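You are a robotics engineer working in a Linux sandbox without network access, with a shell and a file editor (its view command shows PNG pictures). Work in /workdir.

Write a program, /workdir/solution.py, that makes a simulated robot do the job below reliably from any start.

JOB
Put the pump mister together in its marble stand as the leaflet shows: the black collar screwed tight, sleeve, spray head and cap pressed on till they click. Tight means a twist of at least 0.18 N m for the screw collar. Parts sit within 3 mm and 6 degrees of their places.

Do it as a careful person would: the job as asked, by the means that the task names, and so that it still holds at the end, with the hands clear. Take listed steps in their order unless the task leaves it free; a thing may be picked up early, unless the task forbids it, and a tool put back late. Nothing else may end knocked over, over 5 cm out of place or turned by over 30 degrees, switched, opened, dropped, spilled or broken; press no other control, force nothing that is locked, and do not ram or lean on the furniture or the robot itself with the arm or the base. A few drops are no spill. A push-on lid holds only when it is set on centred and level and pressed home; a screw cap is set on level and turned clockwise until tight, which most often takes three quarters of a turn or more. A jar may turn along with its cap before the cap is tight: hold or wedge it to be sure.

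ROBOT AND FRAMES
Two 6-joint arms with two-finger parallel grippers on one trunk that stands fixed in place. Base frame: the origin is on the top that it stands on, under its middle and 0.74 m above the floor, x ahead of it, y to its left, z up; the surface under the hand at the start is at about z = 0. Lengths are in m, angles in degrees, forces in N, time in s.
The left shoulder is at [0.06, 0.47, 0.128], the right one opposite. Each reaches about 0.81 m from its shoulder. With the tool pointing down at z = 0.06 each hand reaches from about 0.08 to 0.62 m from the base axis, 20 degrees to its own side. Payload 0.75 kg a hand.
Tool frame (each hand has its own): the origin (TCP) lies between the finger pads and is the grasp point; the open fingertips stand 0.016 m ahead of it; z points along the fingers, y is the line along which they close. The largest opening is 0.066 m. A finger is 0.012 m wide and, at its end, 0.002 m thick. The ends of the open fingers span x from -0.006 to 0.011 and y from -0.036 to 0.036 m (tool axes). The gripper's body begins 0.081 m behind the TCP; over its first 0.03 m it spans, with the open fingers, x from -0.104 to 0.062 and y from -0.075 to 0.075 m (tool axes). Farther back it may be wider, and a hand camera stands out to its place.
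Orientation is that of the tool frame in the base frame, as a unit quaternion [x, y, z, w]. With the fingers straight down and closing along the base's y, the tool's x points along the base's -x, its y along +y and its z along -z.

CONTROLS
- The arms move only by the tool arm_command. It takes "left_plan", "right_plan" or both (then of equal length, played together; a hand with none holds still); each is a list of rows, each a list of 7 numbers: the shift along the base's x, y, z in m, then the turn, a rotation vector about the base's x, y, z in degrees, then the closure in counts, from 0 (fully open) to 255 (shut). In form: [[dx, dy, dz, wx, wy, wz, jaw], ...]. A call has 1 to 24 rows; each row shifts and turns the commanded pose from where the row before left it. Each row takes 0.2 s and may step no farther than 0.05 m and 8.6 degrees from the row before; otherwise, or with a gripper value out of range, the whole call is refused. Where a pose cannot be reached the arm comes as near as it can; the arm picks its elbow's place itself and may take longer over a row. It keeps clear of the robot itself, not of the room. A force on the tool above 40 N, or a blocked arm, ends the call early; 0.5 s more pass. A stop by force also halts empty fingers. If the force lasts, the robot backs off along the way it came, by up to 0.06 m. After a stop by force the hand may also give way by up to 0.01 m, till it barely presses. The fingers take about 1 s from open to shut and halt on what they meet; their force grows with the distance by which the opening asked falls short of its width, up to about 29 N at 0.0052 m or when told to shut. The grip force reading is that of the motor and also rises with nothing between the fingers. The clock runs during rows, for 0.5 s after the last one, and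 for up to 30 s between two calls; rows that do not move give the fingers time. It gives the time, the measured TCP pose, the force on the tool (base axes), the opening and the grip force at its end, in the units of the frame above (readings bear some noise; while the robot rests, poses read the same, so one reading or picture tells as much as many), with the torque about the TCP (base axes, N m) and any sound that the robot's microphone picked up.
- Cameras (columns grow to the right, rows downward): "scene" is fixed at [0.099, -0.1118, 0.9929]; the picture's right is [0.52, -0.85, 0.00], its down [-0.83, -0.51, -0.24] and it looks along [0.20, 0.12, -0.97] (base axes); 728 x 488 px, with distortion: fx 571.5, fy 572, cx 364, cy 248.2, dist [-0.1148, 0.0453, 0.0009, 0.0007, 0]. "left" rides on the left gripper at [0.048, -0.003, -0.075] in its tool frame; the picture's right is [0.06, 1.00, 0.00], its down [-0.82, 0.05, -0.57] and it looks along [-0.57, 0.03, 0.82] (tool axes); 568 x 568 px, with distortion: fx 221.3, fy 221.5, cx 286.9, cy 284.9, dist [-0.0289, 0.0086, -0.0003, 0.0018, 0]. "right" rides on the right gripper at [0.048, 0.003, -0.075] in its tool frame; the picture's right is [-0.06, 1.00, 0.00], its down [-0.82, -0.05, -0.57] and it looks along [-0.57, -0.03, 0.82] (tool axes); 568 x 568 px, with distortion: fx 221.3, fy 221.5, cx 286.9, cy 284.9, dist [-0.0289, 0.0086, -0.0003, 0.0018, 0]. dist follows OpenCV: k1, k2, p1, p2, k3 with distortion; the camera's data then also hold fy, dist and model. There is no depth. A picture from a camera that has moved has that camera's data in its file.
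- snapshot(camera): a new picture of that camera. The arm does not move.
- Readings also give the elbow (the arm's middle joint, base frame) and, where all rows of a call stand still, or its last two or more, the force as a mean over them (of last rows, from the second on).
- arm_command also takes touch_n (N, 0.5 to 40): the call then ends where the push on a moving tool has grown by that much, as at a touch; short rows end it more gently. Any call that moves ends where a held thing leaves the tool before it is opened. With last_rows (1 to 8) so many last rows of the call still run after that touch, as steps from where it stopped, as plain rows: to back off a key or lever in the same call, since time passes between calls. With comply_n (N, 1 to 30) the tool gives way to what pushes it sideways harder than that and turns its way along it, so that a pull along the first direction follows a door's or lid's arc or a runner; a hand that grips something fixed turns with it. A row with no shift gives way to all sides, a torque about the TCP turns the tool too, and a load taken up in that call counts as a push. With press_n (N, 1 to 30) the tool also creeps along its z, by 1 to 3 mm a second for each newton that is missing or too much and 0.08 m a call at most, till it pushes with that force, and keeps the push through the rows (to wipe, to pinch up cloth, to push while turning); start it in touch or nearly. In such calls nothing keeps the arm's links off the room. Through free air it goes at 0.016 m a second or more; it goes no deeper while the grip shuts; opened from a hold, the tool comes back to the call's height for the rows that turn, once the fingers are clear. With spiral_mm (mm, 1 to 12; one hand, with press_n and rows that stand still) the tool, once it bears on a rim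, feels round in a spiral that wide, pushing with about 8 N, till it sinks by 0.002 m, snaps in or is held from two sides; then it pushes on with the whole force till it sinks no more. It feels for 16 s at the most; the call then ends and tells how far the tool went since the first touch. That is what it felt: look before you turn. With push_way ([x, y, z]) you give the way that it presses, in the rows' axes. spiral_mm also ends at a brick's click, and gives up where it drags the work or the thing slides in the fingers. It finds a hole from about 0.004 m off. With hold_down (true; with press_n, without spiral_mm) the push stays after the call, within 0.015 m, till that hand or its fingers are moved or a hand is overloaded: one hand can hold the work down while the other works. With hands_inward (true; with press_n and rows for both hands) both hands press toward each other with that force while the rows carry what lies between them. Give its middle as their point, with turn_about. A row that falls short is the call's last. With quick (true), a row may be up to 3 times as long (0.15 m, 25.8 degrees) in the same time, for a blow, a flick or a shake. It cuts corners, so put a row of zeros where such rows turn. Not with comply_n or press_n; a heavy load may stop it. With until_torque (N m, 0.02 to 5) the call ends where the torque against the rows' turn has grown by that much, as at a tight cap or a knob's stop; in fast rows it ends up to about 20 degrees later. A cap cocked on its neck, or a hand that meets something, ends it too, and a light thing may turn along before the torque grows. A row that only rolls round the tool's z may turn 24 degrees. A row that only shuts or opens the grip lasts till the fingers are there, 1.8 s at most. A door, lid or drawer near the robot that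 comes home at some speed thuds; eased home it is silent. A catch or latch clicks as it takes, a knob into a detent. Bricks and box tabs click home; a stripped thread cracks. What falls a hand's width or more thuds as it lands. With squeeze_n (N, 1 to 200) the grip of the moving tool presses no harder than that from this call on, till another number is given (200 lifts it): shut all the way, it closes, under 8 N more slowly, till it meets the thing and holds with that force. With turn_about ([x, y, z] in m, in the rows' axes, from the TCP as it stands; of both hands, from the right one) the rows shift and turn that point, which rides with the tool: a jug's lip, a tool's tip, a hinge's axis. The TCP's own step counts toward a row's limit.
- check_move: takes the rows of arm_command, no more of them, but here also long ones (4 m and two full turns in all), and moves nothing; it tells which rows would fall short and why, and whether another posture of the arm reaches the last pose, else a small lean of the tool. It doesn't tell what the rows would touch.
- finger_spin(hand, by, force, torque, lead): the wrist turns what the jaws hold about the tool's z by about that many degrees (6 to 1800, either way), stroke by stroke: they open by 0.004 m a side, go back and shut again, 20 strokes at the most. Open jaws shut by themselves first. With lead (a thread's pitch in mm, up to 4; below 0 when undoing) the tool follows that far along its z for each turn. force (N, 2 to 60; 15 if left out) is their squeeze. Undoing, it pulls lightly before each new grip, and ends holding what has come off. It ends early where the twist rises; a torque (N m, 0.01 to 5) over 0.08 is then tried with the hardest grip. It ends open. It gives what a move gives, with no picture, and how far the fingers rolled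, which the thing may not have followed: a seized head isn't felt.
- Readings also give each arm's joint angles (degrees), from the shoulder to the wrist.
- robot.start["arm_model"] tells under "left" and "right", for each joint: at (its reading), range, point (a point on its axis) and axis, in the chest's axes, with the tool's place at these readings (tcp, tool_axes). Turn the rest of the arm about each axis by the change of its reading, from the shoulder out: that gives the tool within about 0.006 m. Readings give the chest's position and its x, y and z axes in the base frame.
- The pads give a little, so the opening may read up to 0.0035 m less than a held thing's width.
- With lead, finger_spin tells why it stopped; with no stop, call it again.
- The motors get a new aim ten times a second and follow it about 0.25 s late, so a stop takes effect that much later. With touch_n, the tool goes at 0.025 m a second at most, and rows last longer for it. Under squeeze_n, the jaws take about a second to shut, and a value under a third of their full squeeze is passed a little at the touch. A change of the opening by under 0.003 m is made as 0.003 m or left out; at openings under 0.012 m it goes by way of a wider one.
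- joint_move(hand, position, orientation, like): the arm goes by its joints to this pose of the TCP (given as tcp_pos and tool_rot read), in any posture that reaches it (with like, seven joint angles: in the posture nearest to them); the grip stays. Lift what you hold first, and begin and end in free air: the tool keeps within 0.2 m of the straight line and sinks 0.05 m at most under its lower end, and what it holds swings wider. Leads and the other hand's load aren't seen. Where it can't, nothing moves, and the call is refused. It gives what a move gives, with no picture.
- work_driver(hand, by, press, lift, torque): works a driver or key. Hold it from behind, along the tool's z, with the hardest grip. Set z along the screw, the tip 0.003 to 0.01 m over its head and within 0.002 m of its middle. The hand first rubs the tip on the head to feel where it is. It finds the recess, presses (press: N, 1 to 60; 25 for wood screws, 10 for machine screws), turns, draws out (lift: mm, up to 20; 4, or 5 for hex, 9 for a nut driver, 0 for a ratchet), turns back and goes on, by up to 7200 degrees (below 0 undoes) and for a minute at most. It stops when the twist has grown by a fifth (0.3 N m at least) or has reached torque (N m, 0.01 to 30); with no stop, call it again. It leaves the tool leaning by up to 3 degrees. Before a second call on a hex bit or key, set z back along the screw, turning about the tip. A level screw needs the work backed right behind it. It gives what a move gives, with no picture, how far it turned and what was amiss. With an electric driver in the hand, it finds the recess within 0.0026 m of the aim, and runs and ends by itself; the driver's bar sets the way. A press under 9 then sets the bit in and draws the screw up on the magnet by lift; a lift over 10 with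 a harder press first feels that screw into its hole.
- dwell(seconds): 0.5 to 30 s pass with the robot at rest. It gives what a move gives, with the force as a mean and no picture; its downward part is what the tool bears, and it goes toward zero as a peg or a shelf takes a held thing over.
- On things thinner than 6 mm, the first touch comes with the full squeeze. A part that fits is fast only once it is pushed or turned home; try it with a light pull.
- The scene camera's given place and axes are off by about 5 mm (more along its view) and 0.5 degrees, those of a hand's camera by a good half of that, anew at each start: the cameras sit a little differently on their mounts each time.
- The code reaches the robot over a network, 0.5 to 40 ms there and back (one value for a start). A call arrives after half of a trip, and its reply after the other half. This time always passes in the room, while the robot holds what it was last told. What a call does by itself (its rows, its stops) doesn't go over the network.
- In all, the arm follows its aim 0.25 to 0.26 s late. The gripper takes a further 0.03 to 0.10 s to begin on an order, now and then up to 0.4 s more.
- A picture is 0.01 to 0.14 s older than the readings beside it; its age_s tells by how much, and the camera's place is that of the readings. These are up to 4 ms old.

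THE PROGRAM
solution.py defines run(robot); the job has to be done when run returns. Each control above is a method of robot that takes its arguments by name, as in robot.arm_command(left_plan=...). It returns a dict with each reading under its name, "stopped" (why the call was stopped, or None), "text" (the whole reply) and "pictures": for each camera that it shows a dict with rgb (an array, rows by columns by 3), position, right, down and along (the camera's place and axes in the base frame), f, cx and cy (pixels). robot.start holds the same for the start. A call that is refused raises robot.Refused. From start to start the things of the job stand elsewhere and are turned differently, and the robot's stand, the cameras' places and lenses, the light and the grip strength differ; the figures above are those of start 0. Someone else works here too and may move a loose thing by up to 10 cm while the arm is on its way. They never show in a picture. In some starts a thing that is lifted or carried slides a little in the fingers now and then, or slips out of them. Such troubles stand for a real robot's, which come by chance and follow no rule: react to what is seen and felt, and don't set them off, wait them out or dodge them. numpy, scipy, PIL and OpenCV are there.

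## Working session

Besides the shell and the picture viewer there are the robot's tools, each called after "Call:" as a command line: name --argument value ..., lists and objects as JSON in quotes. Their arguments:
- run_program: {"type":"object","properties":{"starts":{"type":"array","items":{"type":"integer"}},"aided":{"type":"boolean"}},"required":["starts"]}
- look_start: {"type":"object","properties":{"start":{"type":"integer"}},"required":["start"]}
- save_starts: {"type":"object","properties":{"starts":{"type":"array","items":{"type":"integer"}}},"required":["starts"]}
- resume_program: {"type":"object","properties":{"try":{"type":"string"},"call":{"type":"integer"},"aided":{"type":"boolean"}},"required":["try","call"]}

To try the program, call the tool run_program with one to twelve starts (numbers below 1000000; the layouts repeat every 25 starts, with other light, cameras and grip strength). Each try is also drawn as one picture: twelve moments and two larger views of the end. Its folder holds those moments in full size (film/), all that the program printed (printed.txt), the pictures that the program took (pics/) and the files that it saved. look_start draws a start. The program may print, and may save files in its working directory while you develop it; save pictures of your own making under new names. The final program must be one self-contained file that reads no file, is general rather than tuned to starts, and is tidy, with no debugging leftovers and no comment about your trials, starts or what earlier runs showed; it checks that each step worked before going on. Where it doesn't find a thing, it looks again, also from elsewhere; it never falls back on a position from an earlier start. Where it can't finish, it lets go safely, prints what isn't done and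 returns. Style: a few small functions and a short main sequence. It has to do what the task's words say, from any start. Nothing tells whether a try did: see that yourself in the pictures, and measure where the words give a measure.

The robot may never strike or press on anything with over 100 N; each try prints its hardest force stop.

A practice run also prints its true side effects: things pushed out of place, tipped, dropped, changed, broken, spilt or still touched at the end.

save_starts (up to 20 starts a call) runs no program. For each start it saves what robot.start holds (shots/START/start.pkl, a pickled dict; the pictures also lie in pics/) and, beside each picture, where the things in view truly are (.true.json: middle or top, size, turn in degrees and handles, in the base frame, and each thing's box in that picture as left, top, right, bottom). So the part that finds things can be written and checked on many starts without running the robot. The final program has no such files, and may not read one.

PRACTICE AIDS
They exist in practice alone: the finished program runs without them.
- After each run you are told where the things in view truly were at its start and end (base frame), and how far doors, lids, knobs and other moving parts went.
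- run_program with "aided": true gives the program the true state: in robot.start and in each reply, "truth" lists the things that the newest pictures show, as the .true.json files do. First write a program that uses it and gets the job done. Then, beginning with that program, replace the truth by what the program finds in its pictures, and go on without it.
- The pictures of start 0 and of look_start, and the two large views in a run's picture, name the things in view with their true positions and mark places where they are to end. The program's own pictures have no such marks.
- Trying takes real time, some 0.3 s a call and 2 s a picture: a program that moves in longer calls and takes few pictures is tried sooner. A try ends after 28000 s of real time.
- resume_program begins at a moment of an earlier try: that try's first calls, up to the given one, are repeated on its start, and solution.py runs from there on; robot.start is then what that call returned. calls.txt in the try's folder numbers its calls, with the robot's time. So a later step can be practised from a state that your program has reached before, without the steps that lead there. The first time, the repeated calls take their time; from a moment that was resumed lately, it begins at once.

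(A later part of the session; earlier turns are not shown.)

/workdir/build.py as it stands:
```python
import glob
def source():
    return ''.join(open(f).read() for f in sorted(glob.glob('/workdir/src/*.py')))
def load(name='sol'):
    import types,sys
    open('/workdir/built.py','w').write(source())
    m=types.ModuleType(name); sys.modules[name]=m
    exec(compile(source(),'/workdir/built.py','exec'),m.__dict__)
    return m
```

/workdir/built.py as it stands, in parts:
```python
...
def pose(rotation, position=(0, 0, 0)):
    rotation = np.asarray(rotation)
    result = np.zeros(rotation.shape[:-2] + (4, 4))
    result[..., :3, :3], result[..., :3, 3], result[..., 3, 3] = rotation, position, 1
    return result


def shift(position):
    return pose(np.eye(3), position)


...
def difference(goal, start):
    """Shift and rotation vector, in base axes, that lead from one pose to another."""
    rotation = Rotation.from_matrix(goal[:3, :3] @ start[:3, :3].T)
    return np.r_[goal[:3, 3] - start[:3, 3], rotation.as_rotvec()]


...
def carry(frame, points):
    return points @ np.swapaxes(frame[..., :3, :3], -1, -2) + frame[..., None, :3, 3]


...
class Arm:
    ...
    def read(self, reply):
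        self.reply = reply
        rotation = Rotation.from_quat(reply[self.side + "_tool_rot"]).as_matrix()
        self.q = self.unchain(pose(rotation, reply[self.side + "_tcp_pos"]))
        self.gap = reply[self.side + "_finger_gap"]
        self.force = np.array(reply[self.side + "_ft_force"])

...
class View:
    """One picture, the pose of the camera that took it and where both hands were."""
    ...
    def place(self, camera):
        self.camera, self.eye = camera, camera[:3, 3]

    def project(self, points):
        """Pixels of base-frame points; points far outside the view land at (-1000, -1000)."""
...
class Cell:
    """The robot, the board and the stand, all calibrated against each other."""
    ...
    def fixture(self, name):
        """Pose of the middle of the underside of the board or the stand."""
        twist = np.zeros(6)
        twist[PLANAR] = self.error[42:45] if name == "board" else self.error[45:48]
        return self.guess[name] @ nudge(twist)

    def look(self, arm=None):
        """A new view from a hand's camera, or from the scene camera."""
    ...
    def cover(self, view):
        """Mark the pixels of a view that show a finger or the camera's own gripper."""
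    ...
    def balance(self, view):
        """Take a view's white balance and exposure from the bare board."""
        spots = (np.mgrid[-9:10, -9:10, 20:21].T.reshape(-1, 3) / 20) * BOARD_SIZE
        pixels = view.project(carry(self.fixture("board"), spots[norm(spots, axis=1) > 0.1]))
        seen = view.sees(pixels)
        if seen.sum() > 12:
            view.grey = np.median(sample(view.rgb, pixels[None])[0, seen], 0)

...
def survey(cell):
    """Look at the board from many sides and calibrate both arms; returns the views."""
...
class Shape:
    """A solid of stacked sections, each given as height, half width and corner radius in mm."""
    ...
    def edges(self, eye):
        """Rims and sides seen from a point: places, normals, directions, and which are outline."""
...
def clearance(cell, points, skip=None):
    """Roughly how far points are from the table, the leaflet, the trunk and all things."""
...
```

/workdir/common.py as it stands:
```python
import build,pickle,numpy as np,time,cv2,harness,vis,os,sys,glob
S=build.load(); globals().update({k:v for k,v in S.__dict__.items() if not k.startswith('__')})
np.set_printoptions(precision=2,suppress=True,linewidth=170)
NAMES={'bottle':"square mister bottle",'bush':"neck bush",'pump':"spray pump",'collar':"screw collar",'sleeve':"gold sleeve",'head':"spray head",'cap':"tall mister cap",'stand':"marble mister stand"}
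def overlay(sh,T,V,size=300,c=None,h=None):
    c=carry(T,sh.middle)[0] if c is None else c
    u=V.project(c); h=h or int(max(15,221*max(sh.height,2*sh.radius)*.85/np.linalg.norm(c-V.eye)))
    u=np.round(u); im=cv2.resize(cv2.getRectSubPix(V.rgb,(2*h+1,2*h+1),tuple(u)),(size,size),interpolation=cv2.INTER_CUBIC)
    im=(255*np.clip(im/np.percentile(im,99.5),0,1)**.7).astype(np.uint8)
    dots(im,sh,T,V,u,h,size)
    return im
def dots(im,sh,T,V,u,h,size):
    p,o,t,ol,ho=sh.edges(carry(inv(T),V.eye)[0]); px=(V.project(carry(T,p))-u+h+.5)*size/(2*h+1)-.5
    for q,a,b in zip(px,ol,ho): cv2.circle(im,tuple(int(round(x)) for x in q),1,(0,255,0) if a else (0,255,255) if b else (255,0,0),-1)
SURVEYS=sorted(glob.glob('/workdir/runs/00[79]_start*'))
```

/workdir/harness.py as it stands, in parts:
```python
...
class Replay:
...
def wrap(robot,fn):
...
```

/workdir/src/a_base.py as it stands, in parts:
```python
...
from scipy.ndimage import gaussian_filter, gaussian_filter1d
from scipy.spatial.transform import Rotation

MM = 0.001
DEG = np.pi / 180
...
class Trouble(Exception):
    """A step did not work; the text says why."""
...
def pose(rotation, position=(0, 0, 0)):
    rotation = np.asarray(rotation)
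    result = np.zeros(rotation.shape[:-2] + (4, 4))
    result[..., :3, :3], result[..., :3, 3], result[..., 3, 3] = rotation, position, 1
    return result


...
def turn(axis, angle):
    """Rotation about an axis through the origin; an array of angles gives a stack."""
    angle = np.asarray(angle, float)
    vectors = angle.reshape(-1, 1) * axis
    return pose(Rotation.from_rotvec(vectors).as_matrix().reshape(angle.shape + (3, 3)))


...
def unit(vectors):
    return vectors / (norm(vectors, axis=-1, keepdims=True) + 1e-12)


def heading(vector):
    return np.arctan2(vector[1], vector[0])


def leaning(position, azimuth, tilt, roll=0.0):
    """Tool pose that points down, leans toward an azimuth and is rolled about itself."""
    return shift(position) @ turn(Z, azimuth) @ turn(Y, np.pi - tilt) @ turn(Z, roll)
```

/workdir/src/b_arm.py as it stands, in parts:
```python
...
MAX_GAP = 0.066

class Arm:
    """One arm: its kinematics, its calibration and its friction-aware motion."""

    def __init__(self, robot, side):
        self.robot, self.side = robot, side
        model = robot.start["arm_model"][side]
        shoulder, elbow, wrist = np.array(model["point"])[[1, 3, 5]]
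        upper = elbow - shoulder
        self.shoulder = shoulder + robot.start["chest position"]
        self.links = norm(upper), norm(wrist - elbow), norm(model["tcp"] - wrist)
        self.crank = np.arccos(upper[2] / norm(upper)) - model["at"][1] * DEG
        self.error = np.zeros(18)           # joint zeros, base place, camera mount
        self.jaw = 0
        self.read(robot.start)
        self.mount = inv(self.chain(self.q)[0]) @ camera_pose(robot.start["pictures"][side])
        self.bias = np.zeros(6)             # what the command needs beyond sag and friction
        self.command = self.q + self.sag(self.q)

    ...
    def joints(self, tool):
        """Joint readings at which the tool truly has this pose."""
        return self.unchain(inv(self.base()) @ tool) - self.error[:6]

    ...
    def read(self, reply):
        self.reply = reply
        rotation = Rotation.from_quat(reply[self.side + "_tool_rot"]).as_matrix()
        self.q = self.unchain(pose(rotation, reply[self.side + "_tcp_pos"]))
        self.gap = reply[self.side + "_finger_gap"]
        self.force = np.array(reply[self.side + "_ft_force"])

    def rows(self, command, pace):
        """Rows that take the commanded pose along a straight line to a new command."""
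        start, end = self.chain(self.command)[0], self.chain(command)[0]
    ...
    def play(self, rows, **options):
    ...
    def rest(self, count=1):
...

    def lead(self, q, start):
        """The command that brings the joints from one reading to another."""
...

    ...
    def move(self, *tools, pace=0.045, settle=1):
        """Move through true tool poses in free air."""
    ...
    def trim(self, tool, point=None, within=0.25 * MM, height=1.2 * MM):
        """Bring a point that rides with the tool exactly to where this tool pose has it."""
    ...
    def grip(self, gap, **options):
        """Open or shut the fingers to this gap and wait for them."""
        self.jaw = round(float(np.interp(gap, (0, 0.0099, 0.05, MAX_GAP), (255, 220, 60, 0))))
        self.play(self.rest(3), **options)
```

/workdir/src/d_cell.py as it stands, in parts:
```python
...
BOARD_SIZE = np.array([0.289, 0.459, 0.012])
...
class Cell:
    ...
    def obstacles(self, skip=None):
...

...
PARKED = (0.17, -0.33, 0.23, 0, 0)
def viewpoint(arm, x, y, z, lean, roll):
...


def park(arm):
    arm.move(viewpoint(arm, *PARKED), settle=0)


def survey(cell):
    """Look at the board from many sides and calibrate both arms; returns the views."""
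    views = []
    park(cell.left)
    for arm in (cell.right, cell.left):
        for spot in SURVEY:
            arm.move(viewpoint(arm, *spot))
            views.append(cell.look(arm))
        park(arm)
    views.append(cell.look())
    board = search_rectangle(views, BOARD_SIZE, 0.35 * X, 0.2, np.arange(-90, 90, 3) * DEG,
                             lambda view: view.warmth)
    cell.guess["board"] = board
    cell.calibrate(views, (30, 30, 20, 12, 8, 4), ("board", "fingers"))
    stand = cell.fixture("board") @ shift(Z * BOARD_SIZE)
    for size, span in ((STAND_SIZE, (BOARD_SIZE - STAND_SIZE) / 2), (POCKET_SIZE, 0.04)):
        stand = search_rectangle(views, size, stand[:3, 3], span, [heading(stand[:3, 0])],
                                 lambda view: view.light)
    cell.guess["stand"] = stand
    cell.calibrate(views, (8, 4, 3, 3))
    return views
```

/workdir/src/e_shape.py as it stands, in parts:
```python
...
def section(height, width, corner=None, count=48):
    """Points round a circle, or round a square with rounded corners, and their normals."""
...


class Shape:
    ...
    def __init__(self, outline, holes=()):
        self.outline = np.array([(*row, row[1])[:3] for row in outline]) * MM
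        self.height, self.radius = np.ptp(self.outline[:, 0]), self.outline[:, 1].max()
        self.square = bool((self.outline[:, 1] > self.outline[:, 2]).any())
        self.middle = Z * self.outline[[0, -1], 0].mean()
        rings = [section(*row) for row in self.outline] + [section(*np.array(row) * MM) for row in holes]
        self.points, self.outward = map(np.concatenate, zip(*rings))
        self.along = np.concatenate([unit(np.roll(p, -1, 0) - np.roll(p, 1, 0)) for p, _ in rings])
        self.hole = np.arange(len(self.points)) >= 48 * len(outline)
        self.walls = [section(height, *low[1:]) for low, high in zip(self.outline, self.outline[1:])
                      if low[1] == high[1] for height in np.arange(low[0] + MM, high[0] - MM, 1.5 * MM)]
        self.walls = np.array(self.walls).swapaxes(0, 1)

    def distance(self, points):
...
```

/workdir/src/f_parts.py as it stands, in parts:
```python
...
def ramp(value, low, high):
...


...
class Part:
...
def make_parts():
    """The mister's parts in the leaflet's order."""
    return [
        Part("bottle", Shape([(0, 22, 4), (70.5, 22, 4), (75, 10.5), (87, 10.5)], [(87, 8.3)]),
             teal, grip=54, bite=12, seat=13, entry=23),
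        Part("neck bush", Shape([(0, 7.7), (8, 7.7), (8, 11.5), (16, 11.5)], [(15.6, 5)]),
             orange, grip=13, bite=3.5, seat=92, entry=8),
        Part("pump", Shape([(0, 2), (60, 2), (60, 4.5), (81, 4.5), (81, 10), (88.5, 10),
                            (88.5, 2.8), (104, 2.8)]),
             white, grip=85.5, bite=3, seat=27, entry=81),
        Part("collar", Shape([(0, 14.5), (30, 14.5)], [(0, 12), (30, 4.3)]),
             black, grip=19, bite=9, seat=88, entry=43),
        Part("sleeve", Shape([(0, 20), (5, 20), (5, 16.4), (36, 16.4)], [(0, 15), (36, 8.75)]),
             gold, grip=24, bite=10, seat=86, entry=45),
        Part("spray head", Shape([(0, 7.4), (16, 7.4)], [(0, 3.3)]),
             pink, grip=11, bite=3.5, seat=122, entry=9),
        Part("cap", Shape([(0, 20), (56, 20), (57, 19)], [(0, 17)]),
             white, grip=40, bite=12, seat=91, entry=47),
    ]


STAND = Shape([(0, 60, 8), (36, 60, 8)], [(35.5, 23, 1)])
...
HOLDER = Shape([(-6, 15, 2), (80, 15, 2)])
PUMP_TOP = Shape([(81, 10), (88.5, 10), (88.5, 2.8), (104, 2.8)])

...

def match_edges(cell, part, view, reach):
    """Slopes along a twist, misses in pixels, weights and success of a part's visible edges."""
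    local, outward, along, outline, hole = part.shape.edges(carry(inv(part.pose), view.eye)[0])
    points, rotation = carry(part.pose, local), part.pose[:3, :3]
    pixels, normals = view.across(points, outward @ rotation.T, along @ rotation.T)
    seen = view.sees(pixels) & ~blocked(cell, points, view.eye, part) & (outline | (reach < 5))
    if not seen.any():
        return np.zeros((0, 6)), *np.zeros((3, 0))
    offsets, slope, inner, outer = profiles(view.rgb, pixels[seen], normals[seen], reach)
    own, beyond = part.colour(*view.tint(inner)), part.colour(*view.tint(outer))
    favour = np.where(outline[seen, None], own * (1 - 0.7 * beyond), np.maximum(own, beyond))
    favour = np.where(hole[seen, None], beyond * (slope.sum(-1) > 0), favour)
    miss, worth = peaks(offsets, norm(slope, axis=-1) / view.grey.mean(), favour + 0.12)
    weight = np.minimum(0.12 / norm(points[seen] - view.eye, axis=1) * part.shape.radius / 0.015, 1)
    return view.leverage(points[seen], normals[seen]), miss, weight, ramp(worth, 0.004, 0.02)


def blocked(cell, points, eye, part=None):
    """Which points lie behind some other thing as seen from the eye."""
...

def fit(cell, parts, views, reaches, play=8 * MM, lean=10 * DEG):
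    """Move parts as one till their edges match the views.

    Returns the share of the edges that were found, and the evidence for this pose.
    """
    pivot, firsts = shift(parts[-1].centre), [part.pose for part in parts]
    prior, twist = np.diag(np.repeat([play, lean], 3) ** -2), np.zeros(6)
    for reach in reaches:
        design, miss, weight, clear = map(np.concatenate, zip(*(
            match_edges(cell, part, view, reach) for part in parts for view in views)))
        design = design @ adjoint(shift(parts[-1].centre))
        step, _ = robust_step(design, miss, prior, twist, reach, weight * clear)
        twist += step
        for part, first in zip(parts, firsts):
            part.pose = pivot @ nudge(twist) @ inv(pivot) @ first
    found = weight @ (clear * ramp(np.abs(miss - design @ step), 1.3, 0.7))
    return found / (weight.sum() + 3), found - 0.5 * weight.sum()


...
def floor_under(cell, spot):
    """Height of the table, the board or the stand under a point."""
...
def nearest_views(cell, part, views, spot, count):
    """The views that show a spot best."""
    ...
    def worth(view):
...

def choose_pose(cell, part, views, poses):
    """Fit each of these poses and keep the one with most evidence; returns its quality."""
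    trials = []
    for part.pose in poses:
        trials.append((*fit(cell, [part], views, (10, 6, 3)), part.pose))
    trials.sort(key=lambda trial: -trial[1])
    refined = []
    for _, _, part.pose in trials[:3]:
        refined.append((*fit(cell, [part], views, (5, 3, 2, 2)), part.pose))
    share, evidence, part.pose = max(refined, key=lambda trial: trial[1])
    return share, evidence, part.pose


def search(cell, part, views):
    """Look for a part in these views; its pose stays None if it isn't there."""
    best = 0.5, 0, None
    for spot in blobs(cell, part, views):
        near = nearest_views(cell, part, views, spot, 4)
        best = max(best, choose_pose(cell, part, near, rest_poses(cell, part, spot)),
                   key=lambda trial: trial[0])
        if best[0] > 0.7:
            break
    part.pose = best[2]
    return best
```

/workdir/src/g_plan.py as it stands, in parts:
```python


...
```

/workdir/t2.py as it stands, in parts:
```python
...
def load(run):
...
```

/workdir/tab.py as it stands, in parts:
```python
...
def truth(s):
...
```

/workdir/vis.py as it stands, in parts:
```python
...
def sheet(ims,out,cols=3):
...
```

```bash
cd /workdir; python3 - <<'E'
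s=open('src/f_parts.py').read()
a=s.index('def choose_pose'); b=s.index('def search(')
s=s[:a]+'''def choose_pose(cell, part, views, poses):
    """Fit each of these poses; returns share, evidence and pose of the most convincing."""
    for reaches in ((10, 6, 3), (5, 3, 2, 2)):
        trials = [(0, -np.inf, None)]
        for part.pose in poses:
            share, evidence = fit(cell, [part], views, reaches)
            if clearance(cell, carry(part.pose, part.shape.points), part).min() > -6 * MM:
                trials.append((share, evidence, part.pose))
        trials.sort(key=lambda trial: -trial[1])
        poses = [trial[2] for trial in trials[:-1][:3]]
    part.pose = trials[0][2]
    return trials[0]


'''+s[b:]
open('src/f_parts.py','w').write(s)
E
cat > t6.py <<'E'
from common import *
KEY=dict(zip([p.name for p in make_parts()],NAMES.values()))
data={}
for run in ['/workdir/runs/008_start0','/workdir/runs/008_start11']+SURVEYS[2:8]:
    r=harness.Replay(run); c=Cell(r); views=survey(c)[:16]; B=c.fixture('board'); parts=make_parts()
    c.things=[Part('stand',STAND,black,pose=c.fixture('stand'))]+parts
    close={}
    if '008' in run:
        v,st,b=pickle.load(open(run+'/close.pkl','rb'))
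        for n,i,cam,tool in v:
            side,p=list(r.all[i][2]['pictures'].items())[0]; arm=getattr(c,side); V=View(p,arm); c.aim(V); c.cover(V); c.balance(V); close.setdefault(n,[]).append(V)
    top=Part('pump',PUMP_TOP,white); search(c,top,views); c.things.append(Part('holder',HOLDER,pose=shift(top.pose[:3,3]))); parts[2].pose=top.pose
    for p in parts:
        if p.name!='pump': search(c,p,views)
        vs=close.get(KEY[p.name]) or nearest_views(c,p,views,p.centre,4)
        if p.name=='collar' and '008_start0' in run: continue
        data.setdefault(p.name,[]).append((c,p,vs,KEY[p.name] in close))
def cost(name,sh):
    tot=0
    for c,p,vs,close in data[name]:
        p.shape=sh; keep=p.pose; fit(c,[p],vs,(3,2,2))
        d,m,w,cl=map(np.concatenate,zip(*(match_edges(c,p,v,2) for v in vs)))
        tot+=(w@(cl*np.exp(-.5*(m/.5)**2)))/w.sum()*(2 if close else 1)
    return tot/sum(2 if x[3] else 1 for x in data[name])
M={'bottle':(lambda w,c,h,s,n,i:Shape([(0,w,c),(h,w,c),(s,n),(87,n)],[(87,i)]),[22,4,70.5,75,10.5,8.3],[.3,1,.6,1.5,.4,.3]),
'neck bush':(lambda a,h,r,z,i:Shape([(0,a),(h,a),(h,r),(16,r)],[(z,i)]),[7.7,8,11.5,15.6,5],[.3,.5,.2,.5,.25]),
'pump':(lambda a,b,r,s:Shape([(0,2),(60,2),(60,4.5),(a,4.5),(a,r),(b,r),(b,s),(104,s)]),[81,88.5,10,2.8],[.7,.7,.2,.2]),
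'collar':(lambda r,a,b:Shape([(0,r),(30,r)],[(0,a),(30,b)]),[14.5,12,4.3],[.2,.5,.2]),
'sleeve':(lambda f,h,r,i:Shape([(0,f),(h,f),(h,r),(36,r)],[(0,15),(36,i)]),[20,5,16.4,8.75],[.2,.7,.2,.2]),
'spray head':(lambda r,z,i:Shape([(0,r),(16,r)],[(z,i)]),[7.4,0,3.3],[.15,.4,.25]),
'cap':(lambda r,h,t:Shape([(0,r),(h,r),(57,t)],[(0,17)]),[20,56,19],[.2,.4,.4])}
for name,(f,x,st) in M.items():
    x=np.array(x,float); best=first=cost(name,f(*x))
    for it in range(2):
        for k in range(len(x)):
            for sg in (1,-1):
                for _ in range(4):
                    y=x.copy(); y[k]+=sg*st[k]/(1+it); cc=cost(name,f(*y))
                    if cc>best+1e-3: best,x=cc,y
                    else: break
    print(name,x,round(first,3),round(best,3),flush=True)
E
timeout 560 python3 t6.py
```

```text
bottle [21.7   4.5  69.9  78.   10.9   8.45] 0.472 0.553
neck bush [ 6.2  9.5 11.3 14.6  5. ] 0.577 0.664
pump [81.7 88.5  9.9  2.7] 0.48 0.497
collar [14.2 12.   4.1] 0.602 0.65
sleeve [19.9   3.95 16.2   8.75] 0.537 0.56
spray head [7.17 0.4  3.3 ] 0.572 0.616
cap [20.  56.4 19.8] 0.522 0.599
```

```bash
cd /workdir; python3 - <<'E'
s=open('src/f_parts.py').read()
s=s.replace("Shape([(0, 22, 4), (70.5, 22, 4), (75, 10.5), (87, 10.5)], [(87, 8.3)])","Shape([(0, 21.8, 4.5), (70, 21.8, 4.5), (75, 10.9), (87, 10.9)], [(87, 8.4)])")
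s=s.replace("Shape([(0, 7.7), (8, 7.7), (8, 11.5), (16, 11.5)], [(15.6, 5)])","Shape([(0, 6.5), (9, 7.5), (9, 11.3), (16, 11.3)], [(14.8, 5)])")
s=s.replace("(81, 4.5), (81, 10), (88.5, 10),\n                            (88.5, 2.8), (104, 2.8)]","(81.5, 4.5), (81.5, 10), (88.5, 10),\n                            (88.5, 2.7), (104, 2.7)]")
s=s.replace("[(81, 10), (88.5, 10), (88.5, 2.8), (104, 2.8)]","[(81.5, 10), (88.5, 10), (88.5, 2.7), (104, 2.7)]")
s=s.replace("Shape([(0, 14.5), (30, 14.5)], [(0, 12), (30, 4.3)])","Shape([(0, 14.3), (30, 14.3)], [(0, 12), (30, 4.1)])")
s=s.replace("(0, 20), (5, 20), (5, 16.4), (36, 16.4)","(0, 19.9), (4, 19.9), (4, 16.2), (36, 16.2)")
s=s.replace("Shape([(0, 7.4), (16, 7.4)], [(0, 3.3)])","Shape([(0, 7.2), (16, 7.2)], [(0.4, 3.3)])")
s=s.replace("Shape([(0, 20), (56, 20), (57, 19)], [(0, 17)])","Shape([(0, 20), (56.6, 20)], [(0, 17)])")
s=s.replace("def fit(cell, parts, views, reaches, play=8 * MM, lean=10 * DEG):","def fit(cell, parts, views, reaches, doubt=ANYWHERE):")
s=s.replace("prior, twist = np.diag(np.repeat([play, lean], 3) ** -2), np.zeros(6)","prior, twist = np.diag((doubt * np.repeat([MM, DEG], 3)) ** -2), np.zeros(6)")
s=s.replace('''def match_edges(''','''# How far a fit may shift (mm) and turn (degrees) a thing along and about the base axes.
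ANYWHERE = np.array([8, 8, 8, 10, 10, 10])
RESTING = np.array([4, 4, 0.2, 0.2, 0.2, 5])
IN_HAND = np.array([2, 2, 2, 3, 3, 3])
SHIFTED = np.array([1, 1, 1, 0.01, 0.01, 0.01])


def match_edges(''')
s=s.replace('''    part.pose = best[2]
    return best
''','''    part.pose = None if best[2] is None else settled(cell, part, best[2])
    return best


def settled(cell, part, at):
    """A measured pose, set exactly upright or level on its support if it nearly is."""
    shape, centre = part.shape, carry(at, part.shape.middle)[0]
    tilt, azimuth = np.arccos(np.clip(at[2, 2], -1, 1)), heading(at[:3, 2])
    spin = heading((turn(Y, -tilt) @ turn(Z, -azimuth) @ at)[:3, 0]) if shape.square else 0
    quarters, floor = round(tilt / (np.pi / 2)), floor_under(cell, centre)
    resting = floor + (shape.radius if quarters == 1 else shape.height / 2)
    if abs(tilt - quarters * np.pi / 2) < (3.5 if quarters == 1 else 0.15 / shape.height) * DEG:
        tilt = quarters * np.pi / 2
        if abs(centre[2] - resting) < 3 * MM:
            centre[2] = resting
    return shift(centre) @ turn(Z, azimuth) @ turn(Y, tilt) @ turn(Z, spin) @ shift(-shape.middle)
''')
s=s.replace("(3.5 if quarters == 1 else 0.15 / shape.height) * DEG","(4 if quarters == 1 else 10) * DEG")
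s=s.replace('''        self.walls = [section(height, *low[1:]) for low, high in zip(self.outline, self.outline[1:])
                      if low[1] == high[1] for height in np.arange(low[0] + MM, high[0] - MM, 1.5 * MM)]''','')
open('src/f_parts.py','w').write(s)
s=open('src/e_shape.py').read()
s=s.replace('''        self.walls = [section(height, *low[1:]) for low, high in zip(self.outline, self.outline[1:])
                      if low[1] == high[1] for height in np.arange(low[0] + MM, high[0] - MM, 1.5 * MM)]
        self.walls = np.array(self.walls).swapaxes(0, 1)
''','''        walls = [section(*row) for low, high in zip(self.outline, self.outline[1:])
                 if abs(high[1] - low[1]) < (high[0] - low[0]) / 4
                 for row in np.linspace(low, high, int((high[0] - low[0]) / (1.5 * MM)))[1:-1]]
        self.walls = np.array(walls).swapaxes(0, 1)
''')
open('src/e_shape.py','w').write(s)
s=open('src/a_base.py').read()
s=s.replace("from scipy.spatial.transform","from scipy.spatial import KDTree\nfrom scipy.spatial.transform")
s=s.replace('''    rotation = np.asarray(rotation)
    result = np.zeros(rotation.shape[:-2] + (4, 4))
''','''    result = np.zeros(np.broadcast_shapes(np.shape(rotation)[:-2], np.shape(position)[:-1]) + (4, 4))
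''')
open('src/a_base.py','w').write(s)
s=open('src/b_arm.py').read()
s=s.replace("        self.jaw = 0\n","        self.jaw = 0\n        self.load = self.hold = None        # the part in the hand and its pose in the tool frame\n")
s=s.replace('''        self.force = np.array(reply[self.side + "_ft_force"])
''','''        self.force = np.array(reply[self.side + "_ft_force"])
        if self.load:
            self.load.pose = self.tool() @ self.hold
''')
open('src/b_arm.py','w').write(s)
E
cat >> src/g_plan.py <<'E'


def gripper_points(gap):
    """Points on a gripper in its tool frame, and how much room each would like."""
    points = []
    for z in (16.5, 10, 2, -8, -18, -28, -38, -50, -65):
        low, high, inner, outer = (np.interp(-z, (-16.5, 18.5, 36, 65), column) for column in
                                   ((-2.5, -14.5, -21, -21), (9, 15, 20, 25), (0, 3, 5, 7), (2, 17, 38, 36)))
        points += [(x, side * (y + gap / MM / 2), z) for x in np.linspace(low, high, 3)
                   for y in (inner, outer) for side in (-1, 1)]
    points += [(x, y, -81) for x in np.linspace(-104, 62, 12) for y in np.linspace(-75, 75, 11)]
    points += [(x, y, -111) for x in (-104, 62) for y in np.linspace(-75, 75, 11)]
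    points += [(x, y, -68) for x in (45, 60) for y in (-15, 0, 15)]
    points = np.r_[np.array(points) * MM, *(section(z, 0.045, count=10)[0] for z in (-0.14, -0.17, -0.2))]
    return points, np.interp(points[:, 2], (-0.06, 0.01), (15 * MM, 3 * MM))


def room(cell, arm, tools, gap, skip=None, cargo=None):
    """How much of the room that it would like a gripper has at these poses; 0 is a touch."""
    points, wanted = gripper_points(gap)
    if cargo is not None:
        points, wanted = np.r_[points, cargo], np.r_[wanted, np.full(len(cargo), 5 * MM)]
    points, other = carry(tools, points), cell.other(arm)
    apart = KDTree(carry(other.tool(), gripper_points(other.gap)[0])).query(
        points, distance_upper_bound=0.1)[0] - 20 * MM
    return (np.minimum(clearance(cell, points, skip), apart) / wanted).min(-1)


def raised(tools, height):
    return shift(Z * height) @ tools


def aloft(arm, tool, height):
    """The tool brought up to a height, leaning outward as far as the arm's reach demands."""
    position = np.r_[tool[:2, 3], max(tool[2, 3], height)]
    axis = unit(np.cross(position - arm.shoulder, Z))
    tools = shift(position) @ turn(axis, np.arange(0, 50, 5) * DEG) @ pose(tool[:3, :3])
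    return tools[np.argmax(np.minimum(arm.slack(tools), 0))]


def travel(cell, arm, goal):
    """Move from free air to free air, as high over the things as is needed."""
    cargo = carry(arm.hold, arm.load.shape.points[::4]) if arm.load else None
    best = -np.inf, None
    for height in (0, *np.arange(0.1, 0.32, 0.03)):
        corners = [arm.q, *(arm.joints(aloft(arm, tool, height)) for tool in (arm.tool(), goal)),
                   arm.joints(goal)]
        path = np.array([arm.tool(q) for a, b in zip(corners, corners[1:]) for q in
                         np.linspace(a, b, int(np.abs(b - a)[:5].max() / (5 * DEG) + 1.9))[1:]] or [goal])
        free = room(cell, arm, path, arm.gap, arm.load, cargo)
        margin = (free - np.minimum(np.linspace(-1, 1, len(path)) ** 2 * -1 + 2, 0.9 * free[-1] + 1)).min()
        best = max(best, (free.min(), path), key=lambda trial: trial[0])
        if best[0] > min(1.5, 0.8 * free[0], 0.8 * free[-1]):
            break
    arm.move(*best[1])


def park(cell, arm):
    travel(cell, arm, viewpoint(arm, *PARKED))


def vantage(cell, arm, point, worth):
    """The best clear tool pose from which a hand's camera sees a point; worth rates the rays."""
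    random, count = np.random.default_rng(0), 1500
    azimuth, tilt, roll, right, down, distance = random.uniform(
        (-1, -0.2, -0.9, -0.4, -0.7, 0.12), (1, 1.05, 0.9, 0.4, -0.25, 0.26), (count, 6)).T
    tools = leaning(0 * Z, heading(point - arm.shoulder) + azimuth, tilt, roll)
    cameras = tools @ arm.mount
    rays = (cameras[:, :3, :3] @ unit(np.c_[right, down, np.ones(count)])[..., None])[..., 0]
    rays *= distance[:, None]
    tools[:, :3, 3] = point - rays - cameras[:, :3, 3]
    order = np.argsort(-worth(rays))
    order = order[arm.slack(tools[order]) > 3 * DEG][:300]
    for k in order[room(cell, arm, tools[order], MAX_GAP) > 1.5]:
        if not blocked(cell, point[None] - 0.03 * unit(rays[k]), point - rays[k]).any():
            return tools[k]
    raise Trouble(f"the {arm.side} hand has no clear view of {point.round(3)}")


# ---------------------------------------------------------------- choosing grasps

PITCHES = np.array([0, 10, 20, 30, 37, 45, 53, 60, 75, 90, 105, 120, 127, 135, 143, 150, 180])
PITCHES = np.r_[PITCHES, -PITCHES[1:-1]] * DEG


def hold_at(part, pitch):
    """The part's pose in the tool frame, with the tool at this angle to its axis."""
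    height = part.grip * MM if abs(pitch) < np.pi / 2 else min(part.grip * MM, part.shape.middle[2] + 0.01)
    pad = np.array([2.5 * np.sin(abs(pitch)) ** 0.5 if pitch else 1.5, 0, 16.5 - part.bite]) * MM
    return shift(pad) @ turn(Y, pitch - np.pi) @ shift(-Z * height)


def best_tool(cell, arm, part, at, hold, headroom=0.05):
    """Cost and pose of the best tool pose that holds the part so when it is at this pose."""
    count = 4 if part.shape.square else 36
    tools = at @ turn(Z, np.arange(count) * 2 * np.pi / count) @ inv(hold)
    tools = tools[(tools[:, 2, 2] < -0.45) & (np.abs(tools[:, 2, 1]) < 0.32)]
    slack = np.minimum(arm.slack(tools), arm.slack(raised(tools, headroom))) if len(tools) else np.zeros(0)
    tools, slack = tools[slack > 2 * DEG], slack[slack > 2 * DEG]
    if not len(tools):
        return np.inf, None
    free = room(cell, arm, tools, part.width + 12 * MM, part)
    twist = np.abs(arm.joints(tools)[:, [3, 5]]) @ (0.3, 0.1)
    cost = (2 * ramp(free, 1.2, 0) ** 2 + ramp(slack, 15 * DEG, 0) ** 2 + twist
            + 1.5 * (1 + tools[:, 2, 2]) + 3 * np.abs(tools[:, 2, 1]))
    cost[free < 0.15] = np.inf
    return cost.min(), tools[cost.argmin()]


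def grasp_costs(cell, part, at, final=False):
    """The cost of each arm and pitch for the part at this pose."""
    costs = np.full((2, len(PITCHES)), np.inf)
    for k, arm in enumerate(cell.arms):
        for n, pitch in enumerate(PITCHES):
            if not final or part.name != "collar" or pitch == 0:
                headroom = part.entry * MM + 0.015 if final or part.name == "pump" else 0.05
                costs[k, n] = best_tool(cell, arm, part, at, hold_at(part, pitch), headroom)[0]
    return costs


def stopovers(cell, part):
    """Free places on the board where the part can be put down to be taken up anew."""
    spots = np.mgrid[-0.115:0.1:0.02, -0.2:0.2:0.02, 0:1].T.reshape(-1, 3) + Z * BOARD_SIZE
    spots = carry(cell.fixture("board"), spots)
    free = np.min([thing.shape.distance(carry(inv(thing.pose), spots + Z * 5 * MM))
                   for thing in cell.obstacles(part)], 0)
    spots = spots[free > part.shape.radius + 0.03]
    poses = []
    for arms in (cell.arms, cell.arms[1:]):
        reach = np.max([np.abs(norm(spots - arm.shoulder, axis=1) - 0.4) for arm in arms], 0)
        spot = spots[reach.argmin()]
        poses += [shift(spot) @ turn(Z, yaw) for yaw in np.arange(3 if part.shape.square else 1) * np.pi / 6]
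        poses += [shift(spot + Z * part.shape.radius) @ turn(Z, yaw) @ turn(Y, np.pi / 2)
                  @ shift(-part.shape.middle) for yaw in np.arange(8) * np.pi / 4]
    return poses


def plan_transfer(cell, part, goal):
    """The first leg of the best way to the goal: arm, hold and where the leg ends."""
    poses = [part.pose, goal]
    costs = [grasp_costs(cell, part, part.pose), grasp_costs(cell, part, goal, True)]
    if (costs[0] + costs[1]).min() > 4 and part.name != "pump":
        poses += stopovers(cell, part)
        costs += [grasp_costs(cell, part, at) for at in poses[2:]]
    costs = np.array(costs).reshape(len(poses), -1)
    legs = (costs[:, None] + costs).min(-1) + 2
    remaining = np.where(np.arange(len(poses)) == 1, 0, np.inf)
    for _ in range(3):
        remaining = np.minimum(remaining, (legs + remaining).min(1))
    target = 1 + (legs[0] + remaining)[1:].argmin()
    if np.isinf(legs[0, target] + remaining[target]):
        raise Trouble(f"neither hand can take up the {part.name} where it is")
    arm, pitch = divmod((costs[0] + costs[target]).argmin(), len(PITCHES))
    return cell.arms[arm], hold_at(part, PITCHES[pitch]), poses[target]
E
python3 - <<'E'
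s=open('/workdir/src/g_plan.py').read()
s=s.replace("        margin = (free - np.minimum(np.linspace(-1, 1, len(path)) ** 2 * -1 + 2, 0.9 * free[-1] + 1)).min()\n","")
open('/workdir/src/g_plan.py','w').write(s)
s=open('/workdir/src/d_cell.py').read()
s=s.replace('''def park(arm):
    arm.move(viewpoint(arm, *PARKED), settle=0)


''','').replace("    park(cell.left)\n","    cell.left.move(viewpoint(cell.left, *PARKED), settle=0)\n").replace("        park(arm)\n","        arm.move(viewpoint(arm, *PARKED), settle=0)\n")
open('/workdir/src/d_cell.py','w').write(s)
E
cat > t7.py <<'E'
from common import *
from tab import truth
KEY=dict(zip([p.name for p in make_parts()],NAMES.values()))
st=pickle.load(open('shots/0/start.pkl','rb'))
class Fake: start=st
def world(s):
    c=Cell(Fake); c.guess=dict(board=shift([.35,-.06,0]),stand=shift([.34,-.06,.012])); parts=make_parts()
    for a in c.arms: a.q=a.joints(viewpoint(a,*PARKED))
    c.things=[Part('stand',STAND,black,pose=c.fixture('stand')),Part('holder',HOLDER,pose=shift([.425,.065,.018]))]+parts
    T={}
    for k in (s,s+25):
        if k<40: T={**truth(k),**T}
    for p in parts:
        t=T.get(KEY[p.name])
        if t is None: p.pose=None; continue
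        yaw=t['yaw']*DEG+(np.random.default_rng(s).uniform(0,6.3) if t['tilt']==90 and p.name!='bottle' else 0)
        if p.name=='bottle' and t['tilt']==90 and s in(3,7): yaw=heading(np.array(t['centre']))+np.pi
        if 0<t['tilt']<30: yaw=np.pi/2
        p.pose=shift(t['centre'])@turn(Z,yaw)@turn(Y,t['tilt']*DEG)@shift(-p.shape.middle)
    return c,parts
if __name__=='__main__':
  for s in (map(int,sys.argv[1:]) if sys.argv[1:] else range(25)):
    c,parts=world(s); out=[]; t0=time.time()
    for p in parts:
        goal=c.fixture('stand')@shift(Z*p.seat*MM); txt=''
        for _ in range(4):
            if p.pose is None: txt='?'; break
            try: arm,hold,at=plan_transfer(c,p,goal)
            except Trouble as e: txt+='FAIL'; break
            c1,t1=best_tool(c,arm,p,p.pose,hold); c2,t2=best_tool(c,arm,p,at,hold,0.01)
            txt+=f"{arm.side[0].upper()}{np.arctan2(-hold[0,2],-hold[2,2])/DEG:.0f}({c1:.1f},{c2:.1f})"; p.pose=at
            if at is goal: break
        p.pose=goal; out.append(txt)
    print(s,' '.join(out),round(time.time()-t0),flush=True)
E
timeout 560 python3 t7.py
```

```text
0 L20(0.1,0.2) L20(0.1,0.1) L30(1.5,0.2) R0(0.0,0.0) R10(0.3,0.0) R0(0.0,0.0) R0(0.0,0.0) 1
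1 R0(0.0,0.1) L20(0.5,0.1) L30(1.5,0.2) R0(0.0,0.0) R0(0.0,0.0) R0(0.0,0.0) R10(0.0,0.0) 1
2 L20(0.3,0.2) L20(0.2,0.1) L30(1.5,0.2) R0(0.0,0.0) R0(0.0,0.0) R0(0.2,0.0) L20(0.1,0.1) 1
3 R-90(0.1,0.1)L53(0.5,1.1) R37(1.8,0.4) L30(1.5,0.2) R60(0.5,1.3)R0(0.0,0.0) R0(0.2,0.0) R0(0.0,0.0) R0(0.0,0.0) 4
4 L53(0.7,1.1) R20(0.4,0.1) L30(1.5,0.2) R10(0.0,0.0)R0(0.0,0.0) R10(0.3,0.0) R0(0.0,0.0) R0(0.1,0.0) 3
5 R10(0.1,0.1) L20(0.1,0.1) L30(1.5,0.2) R0(0.0,0.0) R0(0.0,0.0) R0(0.0,0.0) R0(0.1,0.0) 1
6 L20(0.3,0.2) R10(1.0,0.0) L30(1.5,0.2) R0(0.0,0.0) R0(0.0,0.0) R0(0.0,0.0) R0(0.0,0.0) 1
7 L-105(0.3,0.1)L-60(0.4,1.2) L20(0.1,0.1) L30(1.5,0.2) R53(0.6,1.0)R0(0.0,0.0) R10(0.1,0.0) R0(0.0,0.0) R0(0.0,0.0) 4
8 L53(0.8,1.1) R10(0.1,0.0) L30(1.5,0.2) R0(0.0,0.0) R10(0.4,0.0) R10(0.1,0.0) R0(0.0,0.0) 1
9 R10(0.1,0.1) R30(0.7,0.2) L30(1.5,0.2) R90(0.1,0.1)R53(0.6,1.1)R0(0.0,0.0) R0(0.0,0.0) R0(0.0,0.0) R0(0.0,0.0) 4
10 R0(0.0,0.1) L20(0.1,0.1) L30(1.5,0.2) R0(0.0,0.0) R0(0.0,0.0) R0(0.0,0.0) R0(0.0,0.0) 1
11 L20(0.1,0.2) R0(0.1,0.0) L30(1.5,0.2) R53(1.5,1.1)R0(0.0,0.0) R0(0.0,0.0) FAIL R0(0.0,0.0) 4
12 L53(0.7,1.1) L20(0.2,0.1) L30(1.5,0.2) R0(0.1,0.0) R0(0.1,0.0) R0(0.1,0.0) R0(0.0,0.0) 1
13 R0(0.1,0.1) L20(0.4,0.1) L30(1.5,0.2) R0(0.0,0.0) R0(0.0,0.0) R0(0.0,0.0) L20(0.1,0.1) 1
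14 L20(0.3,0.2) L20(0.3,0.1) L30(1.5,0.2) R0(0.1,0.0) R0(0.0,0.0) R10(0.1,0.0) R10(0.1,0.0) 1
15 L20(0.2,0.2) L20(0.3,0.1) L30(1.5,0.2) R0(0.0,0.0) R10(0.1,0.0) R0(0.0,0.0) R0(0.1,0.0) 1
16 L20(0.3,0.2) L20(0.3,0.1) L30(1.5,0.2) R0(0.0,0.0) R0(0.0,0.0) R60(0.9,1.2) R20(0.1,0.1) 1
17 L20(0.3,0.2) L20(0.1,0.1) L30(1.5,0.2) R0(0.0,0.0) R0(0.0,0.0) R0(0.0,0.0) R0(0.0,0.0) 1
18 R0(0.1,0.1) L20(0.1,0.1) L30(1.5,0.2) R0(0.0,0.0) R10(0.4,0.0) R0(0.0,0.0) R0(0.0,0.0) 1
19 L20(0.3,0.2) L20(1.5,0.1) L30(1.5,0.2) R0(0.0,0.0) R0(0.0,0.0) R10(0.3,0.0) R10(0.3,0.0) 1
20 L53(0.5,1.1) L20(0.3,0.1) L30(1.5,0.2) R0(0.0,0.0) R0(0.0,0.0) R0(0.0,0.0) R0(0.0,0.0) 1
21 L53(0.9,1.1) L20(0.5,0.1) L30(1.5,0.2) R0(0.0,0.0) R0(0.0,0.0) R10(0.2,0.0) L20(0.1,0.1) 1
22 R0(0.1,0.1) R0(0.1,0.0) L30(1.5,0.2) R0(0.0,0.0) R0(0.0,0.0) R0(0.0,0.0) R10(0.1,0.0) 1
23 L53(0.6,1.1) L20(0.1,0.1) L30(1.5,0.2) R53(0.7,1.1)R0(0.0,0.0) R0(0.0,0.0) R0(0.0,0.0) L-20(0.5,0.4) 3
24 L20(0.2,0.2) R0(0.0,0.0) L30(1.5,0.2) R0(0.0,0.0) R0(0.0,0.0) R10(0.0,0.0) R10(0.1,0.0) 1
```

```bash
cd /workdir; cat > src/h_work.py <<'E'


# ---------------------------------------------------------------- handling

def take(cell, arm, part, hold):
    """Pick a part up; a last look from just above it shows whether it is still there."""
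    headroom = part.entry * MM + 0.012 if part.name == "pump" else 0.05
    grasp = inv(part.pose) @ best_tool(cell, arm, part, part.pose, hold, headroom)[1]
    arm.jaw = jaw_for(part.width + 16 * MM)
    travel(cell, arm, raised(part.pose @ grasp, 0.05))
    if fit(cell, [part], [cell.look(arm)], (6, 4, 2, 2), RESTING)[0] < 0.45:
        raise Trouble(f"the {part.name} is no longer where it was")
    tool = part.pose @ grasp
    arm.move(raised(tool, 0.03), raised(tool, 0.012), pace=0.02)
    arm.move(tool, pace=0.004)
    arm.trim(tool, within=0.5 * MM, height=0.8 * MM)
    arm.grip(0)
    if abs(arm.gap - part.width + 1.5 * MM) > 4 * MM:
        raise Trouble(f"the fingers did not close on the {part.name}")
    hold = inv(arm.tool()) @ part.pose
    arm.load, arm.hold = part, shift(-Y * carry(hold, Z * part.grip * MM)) @ hold
    arm.move(*(raised(arm.tool(), h) for h in np.linspace(0, headroom, 6)[1:]), pace=0.012)


def watch(cell, arm, point):
    """Bring the other hand's camera to where it sees a point from the side."""
    observer, own = cell.other(arm), unit(point - (arm.tool() @ arm.mount)[:3, 3])
    def worth(rays):
        return norm(np.cross(unit(rays), own), axis=1) ** 2 - 3 * norm(rays, axis=1) + 0.5 * unit(rays)[:, 2]
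    observer.jaw = 0
    travel(cell, observer, vantage(cell, observer, point, worth))


def anchor(cell, view, things):
    """Shift a view's camera so that these things, which are in place, match their edges."""
    poses = [thing.pose for thing in things]
    share, _ = fit(cell, things, [view], (4, 3, 2, 2), SHIFTED)
    view.place(poses[0] @ inv(things[0].pose) @ view.camera)
    for thing, thing.pose in zip(things, poses):
        pass
    return share
E
python3 - <<'E'
s=open('/workdir/src/b_arm.py').read()
s=s.replace("""        self.jaw = round(float(np.interp(gap, (0, 0.0099, 0.05, MAX_GAP), (255, 220, 60, 0))))
""","""        self.jaw = jaw_for(gap)
""").replace('''class Arm:''','''def jaw_for(gap):
    return round(float(np.interp(gap, (0, 0.0099, 0.05, MAX_GAP), (255, 220, 60, 0))))


class Arm:''')
open('/workdir/src/b_arm.py','w').write(s)
s=open('/workdir/src/h_work.py').read()
s=s.replace("""    for thing, thing.pose in zip(things, poses):
        pass
""","""    for thing, known in zip(things, poses):
        thing.pose = known
""")
open('/workdir/src/h_work.py','w').write(s)
E
cat > exp.py <<'E'
from common import *
def rep(cell,arm,tag='',goal=None):
    r=arm.reply; extra={k:v for k,v in r.items() if not k.startswith(('left','right','chest')) and k not in('text','truth','pictures','clock','stopped')}
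    d=''
    if goal is not None and arm.load:
        e=difference(arm.load.pose,goal); ax=arm.load.pose[:2,2]/DEG; d=f'part-goal {e[:3]/MM} lean {ax}'
    print(len(cell.robot.log)-1+getattr(cell,'off',0),tag,d,'F',arm.force,'gap',round(arm.gap*1000,1),r['stopped'] or '',extra or '')
def save(cell,tag):
    n=len(cell.robot.log)-1+getattr(cell,'off',0); keep=[(a,a.reply) for a in cell.arms]
    for a in cell.arms: a.reply={k:v for k,v in a.reply.items() if k!='pictures'}
    cell.at=n; pickle.dump(cell,open(f'ck_{tag}.pkl','wb')); print('checkpoint',tag,'call',n)
def restore(robot,path):
    cell=pickle.load(open(path,'rb')); cell.robot=robot; cell.off=cell.at
    cell.left.error, cell.right.error = cell.error[:18], cell.error[18:36]
    for a in cell.arms: a.robot=robot
    new={p.name:p for p in make_parts()}
    for t in cell.things:
        if t.name in new:
            for k,v in vars(new[t.name]).items():
                if k!='pose': setattr(t,k,v)
    return cell,[t for t in cell.things if t.name in new]
def begin(robot):
    cell=Cell(robot); views=survey(cell)[:16]; parts=make_parts()
    cell.things=[Part('stand',STAND,black,pose=cell.fixture('stand'))]+parts
    top=Part('pump',PUMP_TOP,white); search(cell,top,views); parts[2].pose=shift(top.pose[:3,3])
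    cell.things.append(Part('holder',HOLDER,pose=parts[2].pose))
    for p in parts:
        if p.name!='pump': search(cell,p,views)
    return cell,parts
def measure(cell,arm,part,below,tag):
    views=[cell.look(arm),cell.look(cell.other(arm))]; before=part.pose
    sh=[]
    for v in views:
        e=v.eye.copy(); s=anchor(cell,v,below); sh.append((round(s,2),(v.eye-e)/MM))
    s,_=fit(cell,[part],views,(6,4,3,2,2),IN_HAND); arm.hold=inv(arm.tool())@part.pose
    d=difference(part.pose,before); print('   measured',round(s,2),d[:3]/MM,d[3:]/DEG,'anchor',sh)
    ims=[]
    for v in views:
        c=part.pose[:3,3]+Z*min(part.shape.height/2,.01); u=np.round(v.project(c)); h=int(221*max(.04,part.shape.radius*2.6)/norm(c-v.eye))
        im=overlay(part.shape,part.pose,v,500,c,h)
        for t in below: dots(im,t.shape,t.pose,v,u,h,500)
        ims+=[im]
    ims+=[cv2.resize(v.rgb.astype(np.uint8),(500,500)) for v in views]
    vis.sheet(ims,f'm_{tag}.png',2)
    return views
def hover(cell,part,below):
    goal=cell.fixture('stand')@shift(Z*part.seat*MM)
    arm,hold,at=plan_transfer(cell,part,goal); print(part.name,arm.side,at is goal)
    take(cell,arm,part,hold); rep(cell,arm,'taken')
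    tool=best_tool(cell,arm,part,goal,arm.hold,part.entry*MM+.015)[1]; goal=tool@arm.hold
    travel(cell,arm,raised(tool,part.entry*MM+.02)); arm.move(raised(tool,part.entry*MM+.01),pace=.005); rep(cell,arm,'hover',goal)
    watch(cell,arm,goal[:3,3]+Z*(part.entry*MM+.005))
    for k in range(2):
        measure(cell,arm,part,below,f'{part.name[-4:]}{k}'); rep(cell,arm,'measured',goal)
        tool=goal@inv(arm.hold); arm.move(raised(tool,part.entry*MM+.006-.003*k),pace=.005); rep(cell,arm,'moved',goal)
        arm.trim(raised(tool,part.entry*MM+.006-.003*k),arm.hold[:3,3]); rep(cell,arm,'trimmed',goal)
    return arm,goal
E
cat > solution.py <<'E'
import sys; sys.path.insert(0,'/workdir')
from exp import *
def main(robot):
    cell,parts=begin(robot); save(cell,'survey')
    part=parts[0]
    arm,goal=hover(cell,part,cell.things[:1]); save(cell,'hover')
    tool=goal@inv(arm.hold)
    for h in np.arange(part.entry,-9,-3):
        arm.play(arm.rows(arm.lead(arm.joints(raised(tool,h*MM)),arm.joints(raised(tool,(h+3)*MM))),.003)+arm.rest()); rep(cell,arm,f'h={h}',goal)
    save(cell,'down')
    arm.load=None; arm.grip(part.width+.014); rep(cell,arm,'open')
    arm.move(raised(arm.tool(),.06)); part.pose=goal
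    vs=[cell.look(a) for a in cell.arms]; print(fit(cell,[part],vs,(6,4,2,2)),difference(part.pose,goal)/MM,robot.truth[NAMES['bottle']])
    part.pose=goal; save(cell,'bottle')
def run(robot): harness.wrap(robot,main)
E
python3 -c "import solution"
```

```text
(no output)
```

Call:
run_program --starts '[5,0]' --aided true

```text
start 5: the program ran to its end; ended at 74 s after 43 calls; force stops 0; side effects: mister bottle is still touched; picture: runs/010_start5/film.png
truly, at the start (base frame, m): square mister bottle middle [0.21, 0.079, 0.056], turned -145.0 degrees; neck bush middle [0.415, 0.145, 0.02], turned -156.0 degrees; spray pump middle [0.425, 0.065, 0.07], turned 90.0 degrees; screw collar middle [0.433, -0.341, 0.015], turned 27.0 degrees; gold sleeve middle [0.457, -0.094, 0.03], turned 138.0 degrees; spray head middle [0.291, -0.321, 0.008], turned -127.0 degrees; tall mister cap middle [0.323, -0.172, 0.041], turned -153.0 degrees; marble mister stand middle [0.34, -0.06, 0.03], turned -90.0 degrees; mister work board middle [0.35, -0.06, 0.049], turned -90.0 degrees; mister leaflet middle [0.61, -0.06, 0.133], turned -90.0 degrees; black sock tray middle [0.285, -0.525, 0.018], turned -90.0 degrees
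truly, at the end (base frame, m): square mister bottle middle [0.209, 0.079, 0.1], turned -145.0 degrees; neck bush middle [0.415, 0.145, 0.02], turned -156.0 degrees; spray pump middle [0.425, 0.065, 0.07], turned 90.0 degrees; screw collar middle [0.433, -0.341, 0.015], turned 27.0 degrees; gold sleeve middle [0.457, -0.094, 0.03], turned 138.0 degrees; spray head middle [0.291, -0.321, 0.008], turned -127.0 degrees; tall mister cap middle [0.323, -0.172, 0.041], turned -153.0 degrees; marble mister stand middle [0.34, -0.06, 0.03], turned -90.0 degrees; mister work board middle [0.35, -0.06, 0.049], turned -90.0 degrees; mister leaflet middle [0.61, -0.06, 0.133], turned -90.0 degrees

start 0: the program ran to its end; ended at 73 s after 44 calls; force stops 0; side effects: mister bottle is still touched; picture: runs/010_start0/film.png
truly, at the start (base frame, m): square mister bottle middle [0.207, 0.105, 0.056], turned -157.0 degrees; neck bush middle [0.46, 0.159, 0.02], turned 52.0 degrees; spray pump middle [0.425, 0.065, 0.07], turned 90.0 degrees; screw collar middle [0.215, -0.268, 0.027], turned 134.0 degrees; gold sleeve middle [0.439, -0.011, 0.03], turned -76.0 degrees; spray head middle [0.223, -0.028, 0.02], turned 119.0 degrees; tall mister cap middle [0.342, -0.179, 0.041], turned 119.0 degrees; marble mister stand middle [0.34, -0.06, 0.03], turned -90.0 degrees; mister work board middle [0.35, -0.06, 0.049], turned -90.0 degrees; mister leaflet middle [0.609, -0.074, 0.133], turned -90.0 degrees; black sock tray middle [0.285, -0.525, 0.018], turned -90.0 degrees
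truly, at the end (base frame, m): square mister bottle middle [0.209, 0.103, 0.108], turned -157.0 degrees; neck bush middle [0.46, 0.159, 0.02], turned 52.0 degrees; spray pump middle [0.425, 0.065, 0.07], turned 90.0 degrees; screw collar middle [0.215, -0.268, 0.027], turned 134.0 degrees; gold sleeve middle [0.439, -0.011, 0.03], turned -76.0 degrees; spray head middle [0.223, -0.028, 0.02], turned 119.0 degrees; tall mister cap middle [0.342, -0.179, 0.041], turned 119.0 degrees; marble mister stand middle [0.34, -0.06, 0.03], turned -90.0 degrees; mister work board middle [0.35, -0.06, 0.049], turned -90.0 degrees; black sock tray middle [0.285, -0.525, 0.018], turned -90.0 degrees; mister leaflet middle [0.609, -0.074, 0.133], turned -90.0 degrees
```

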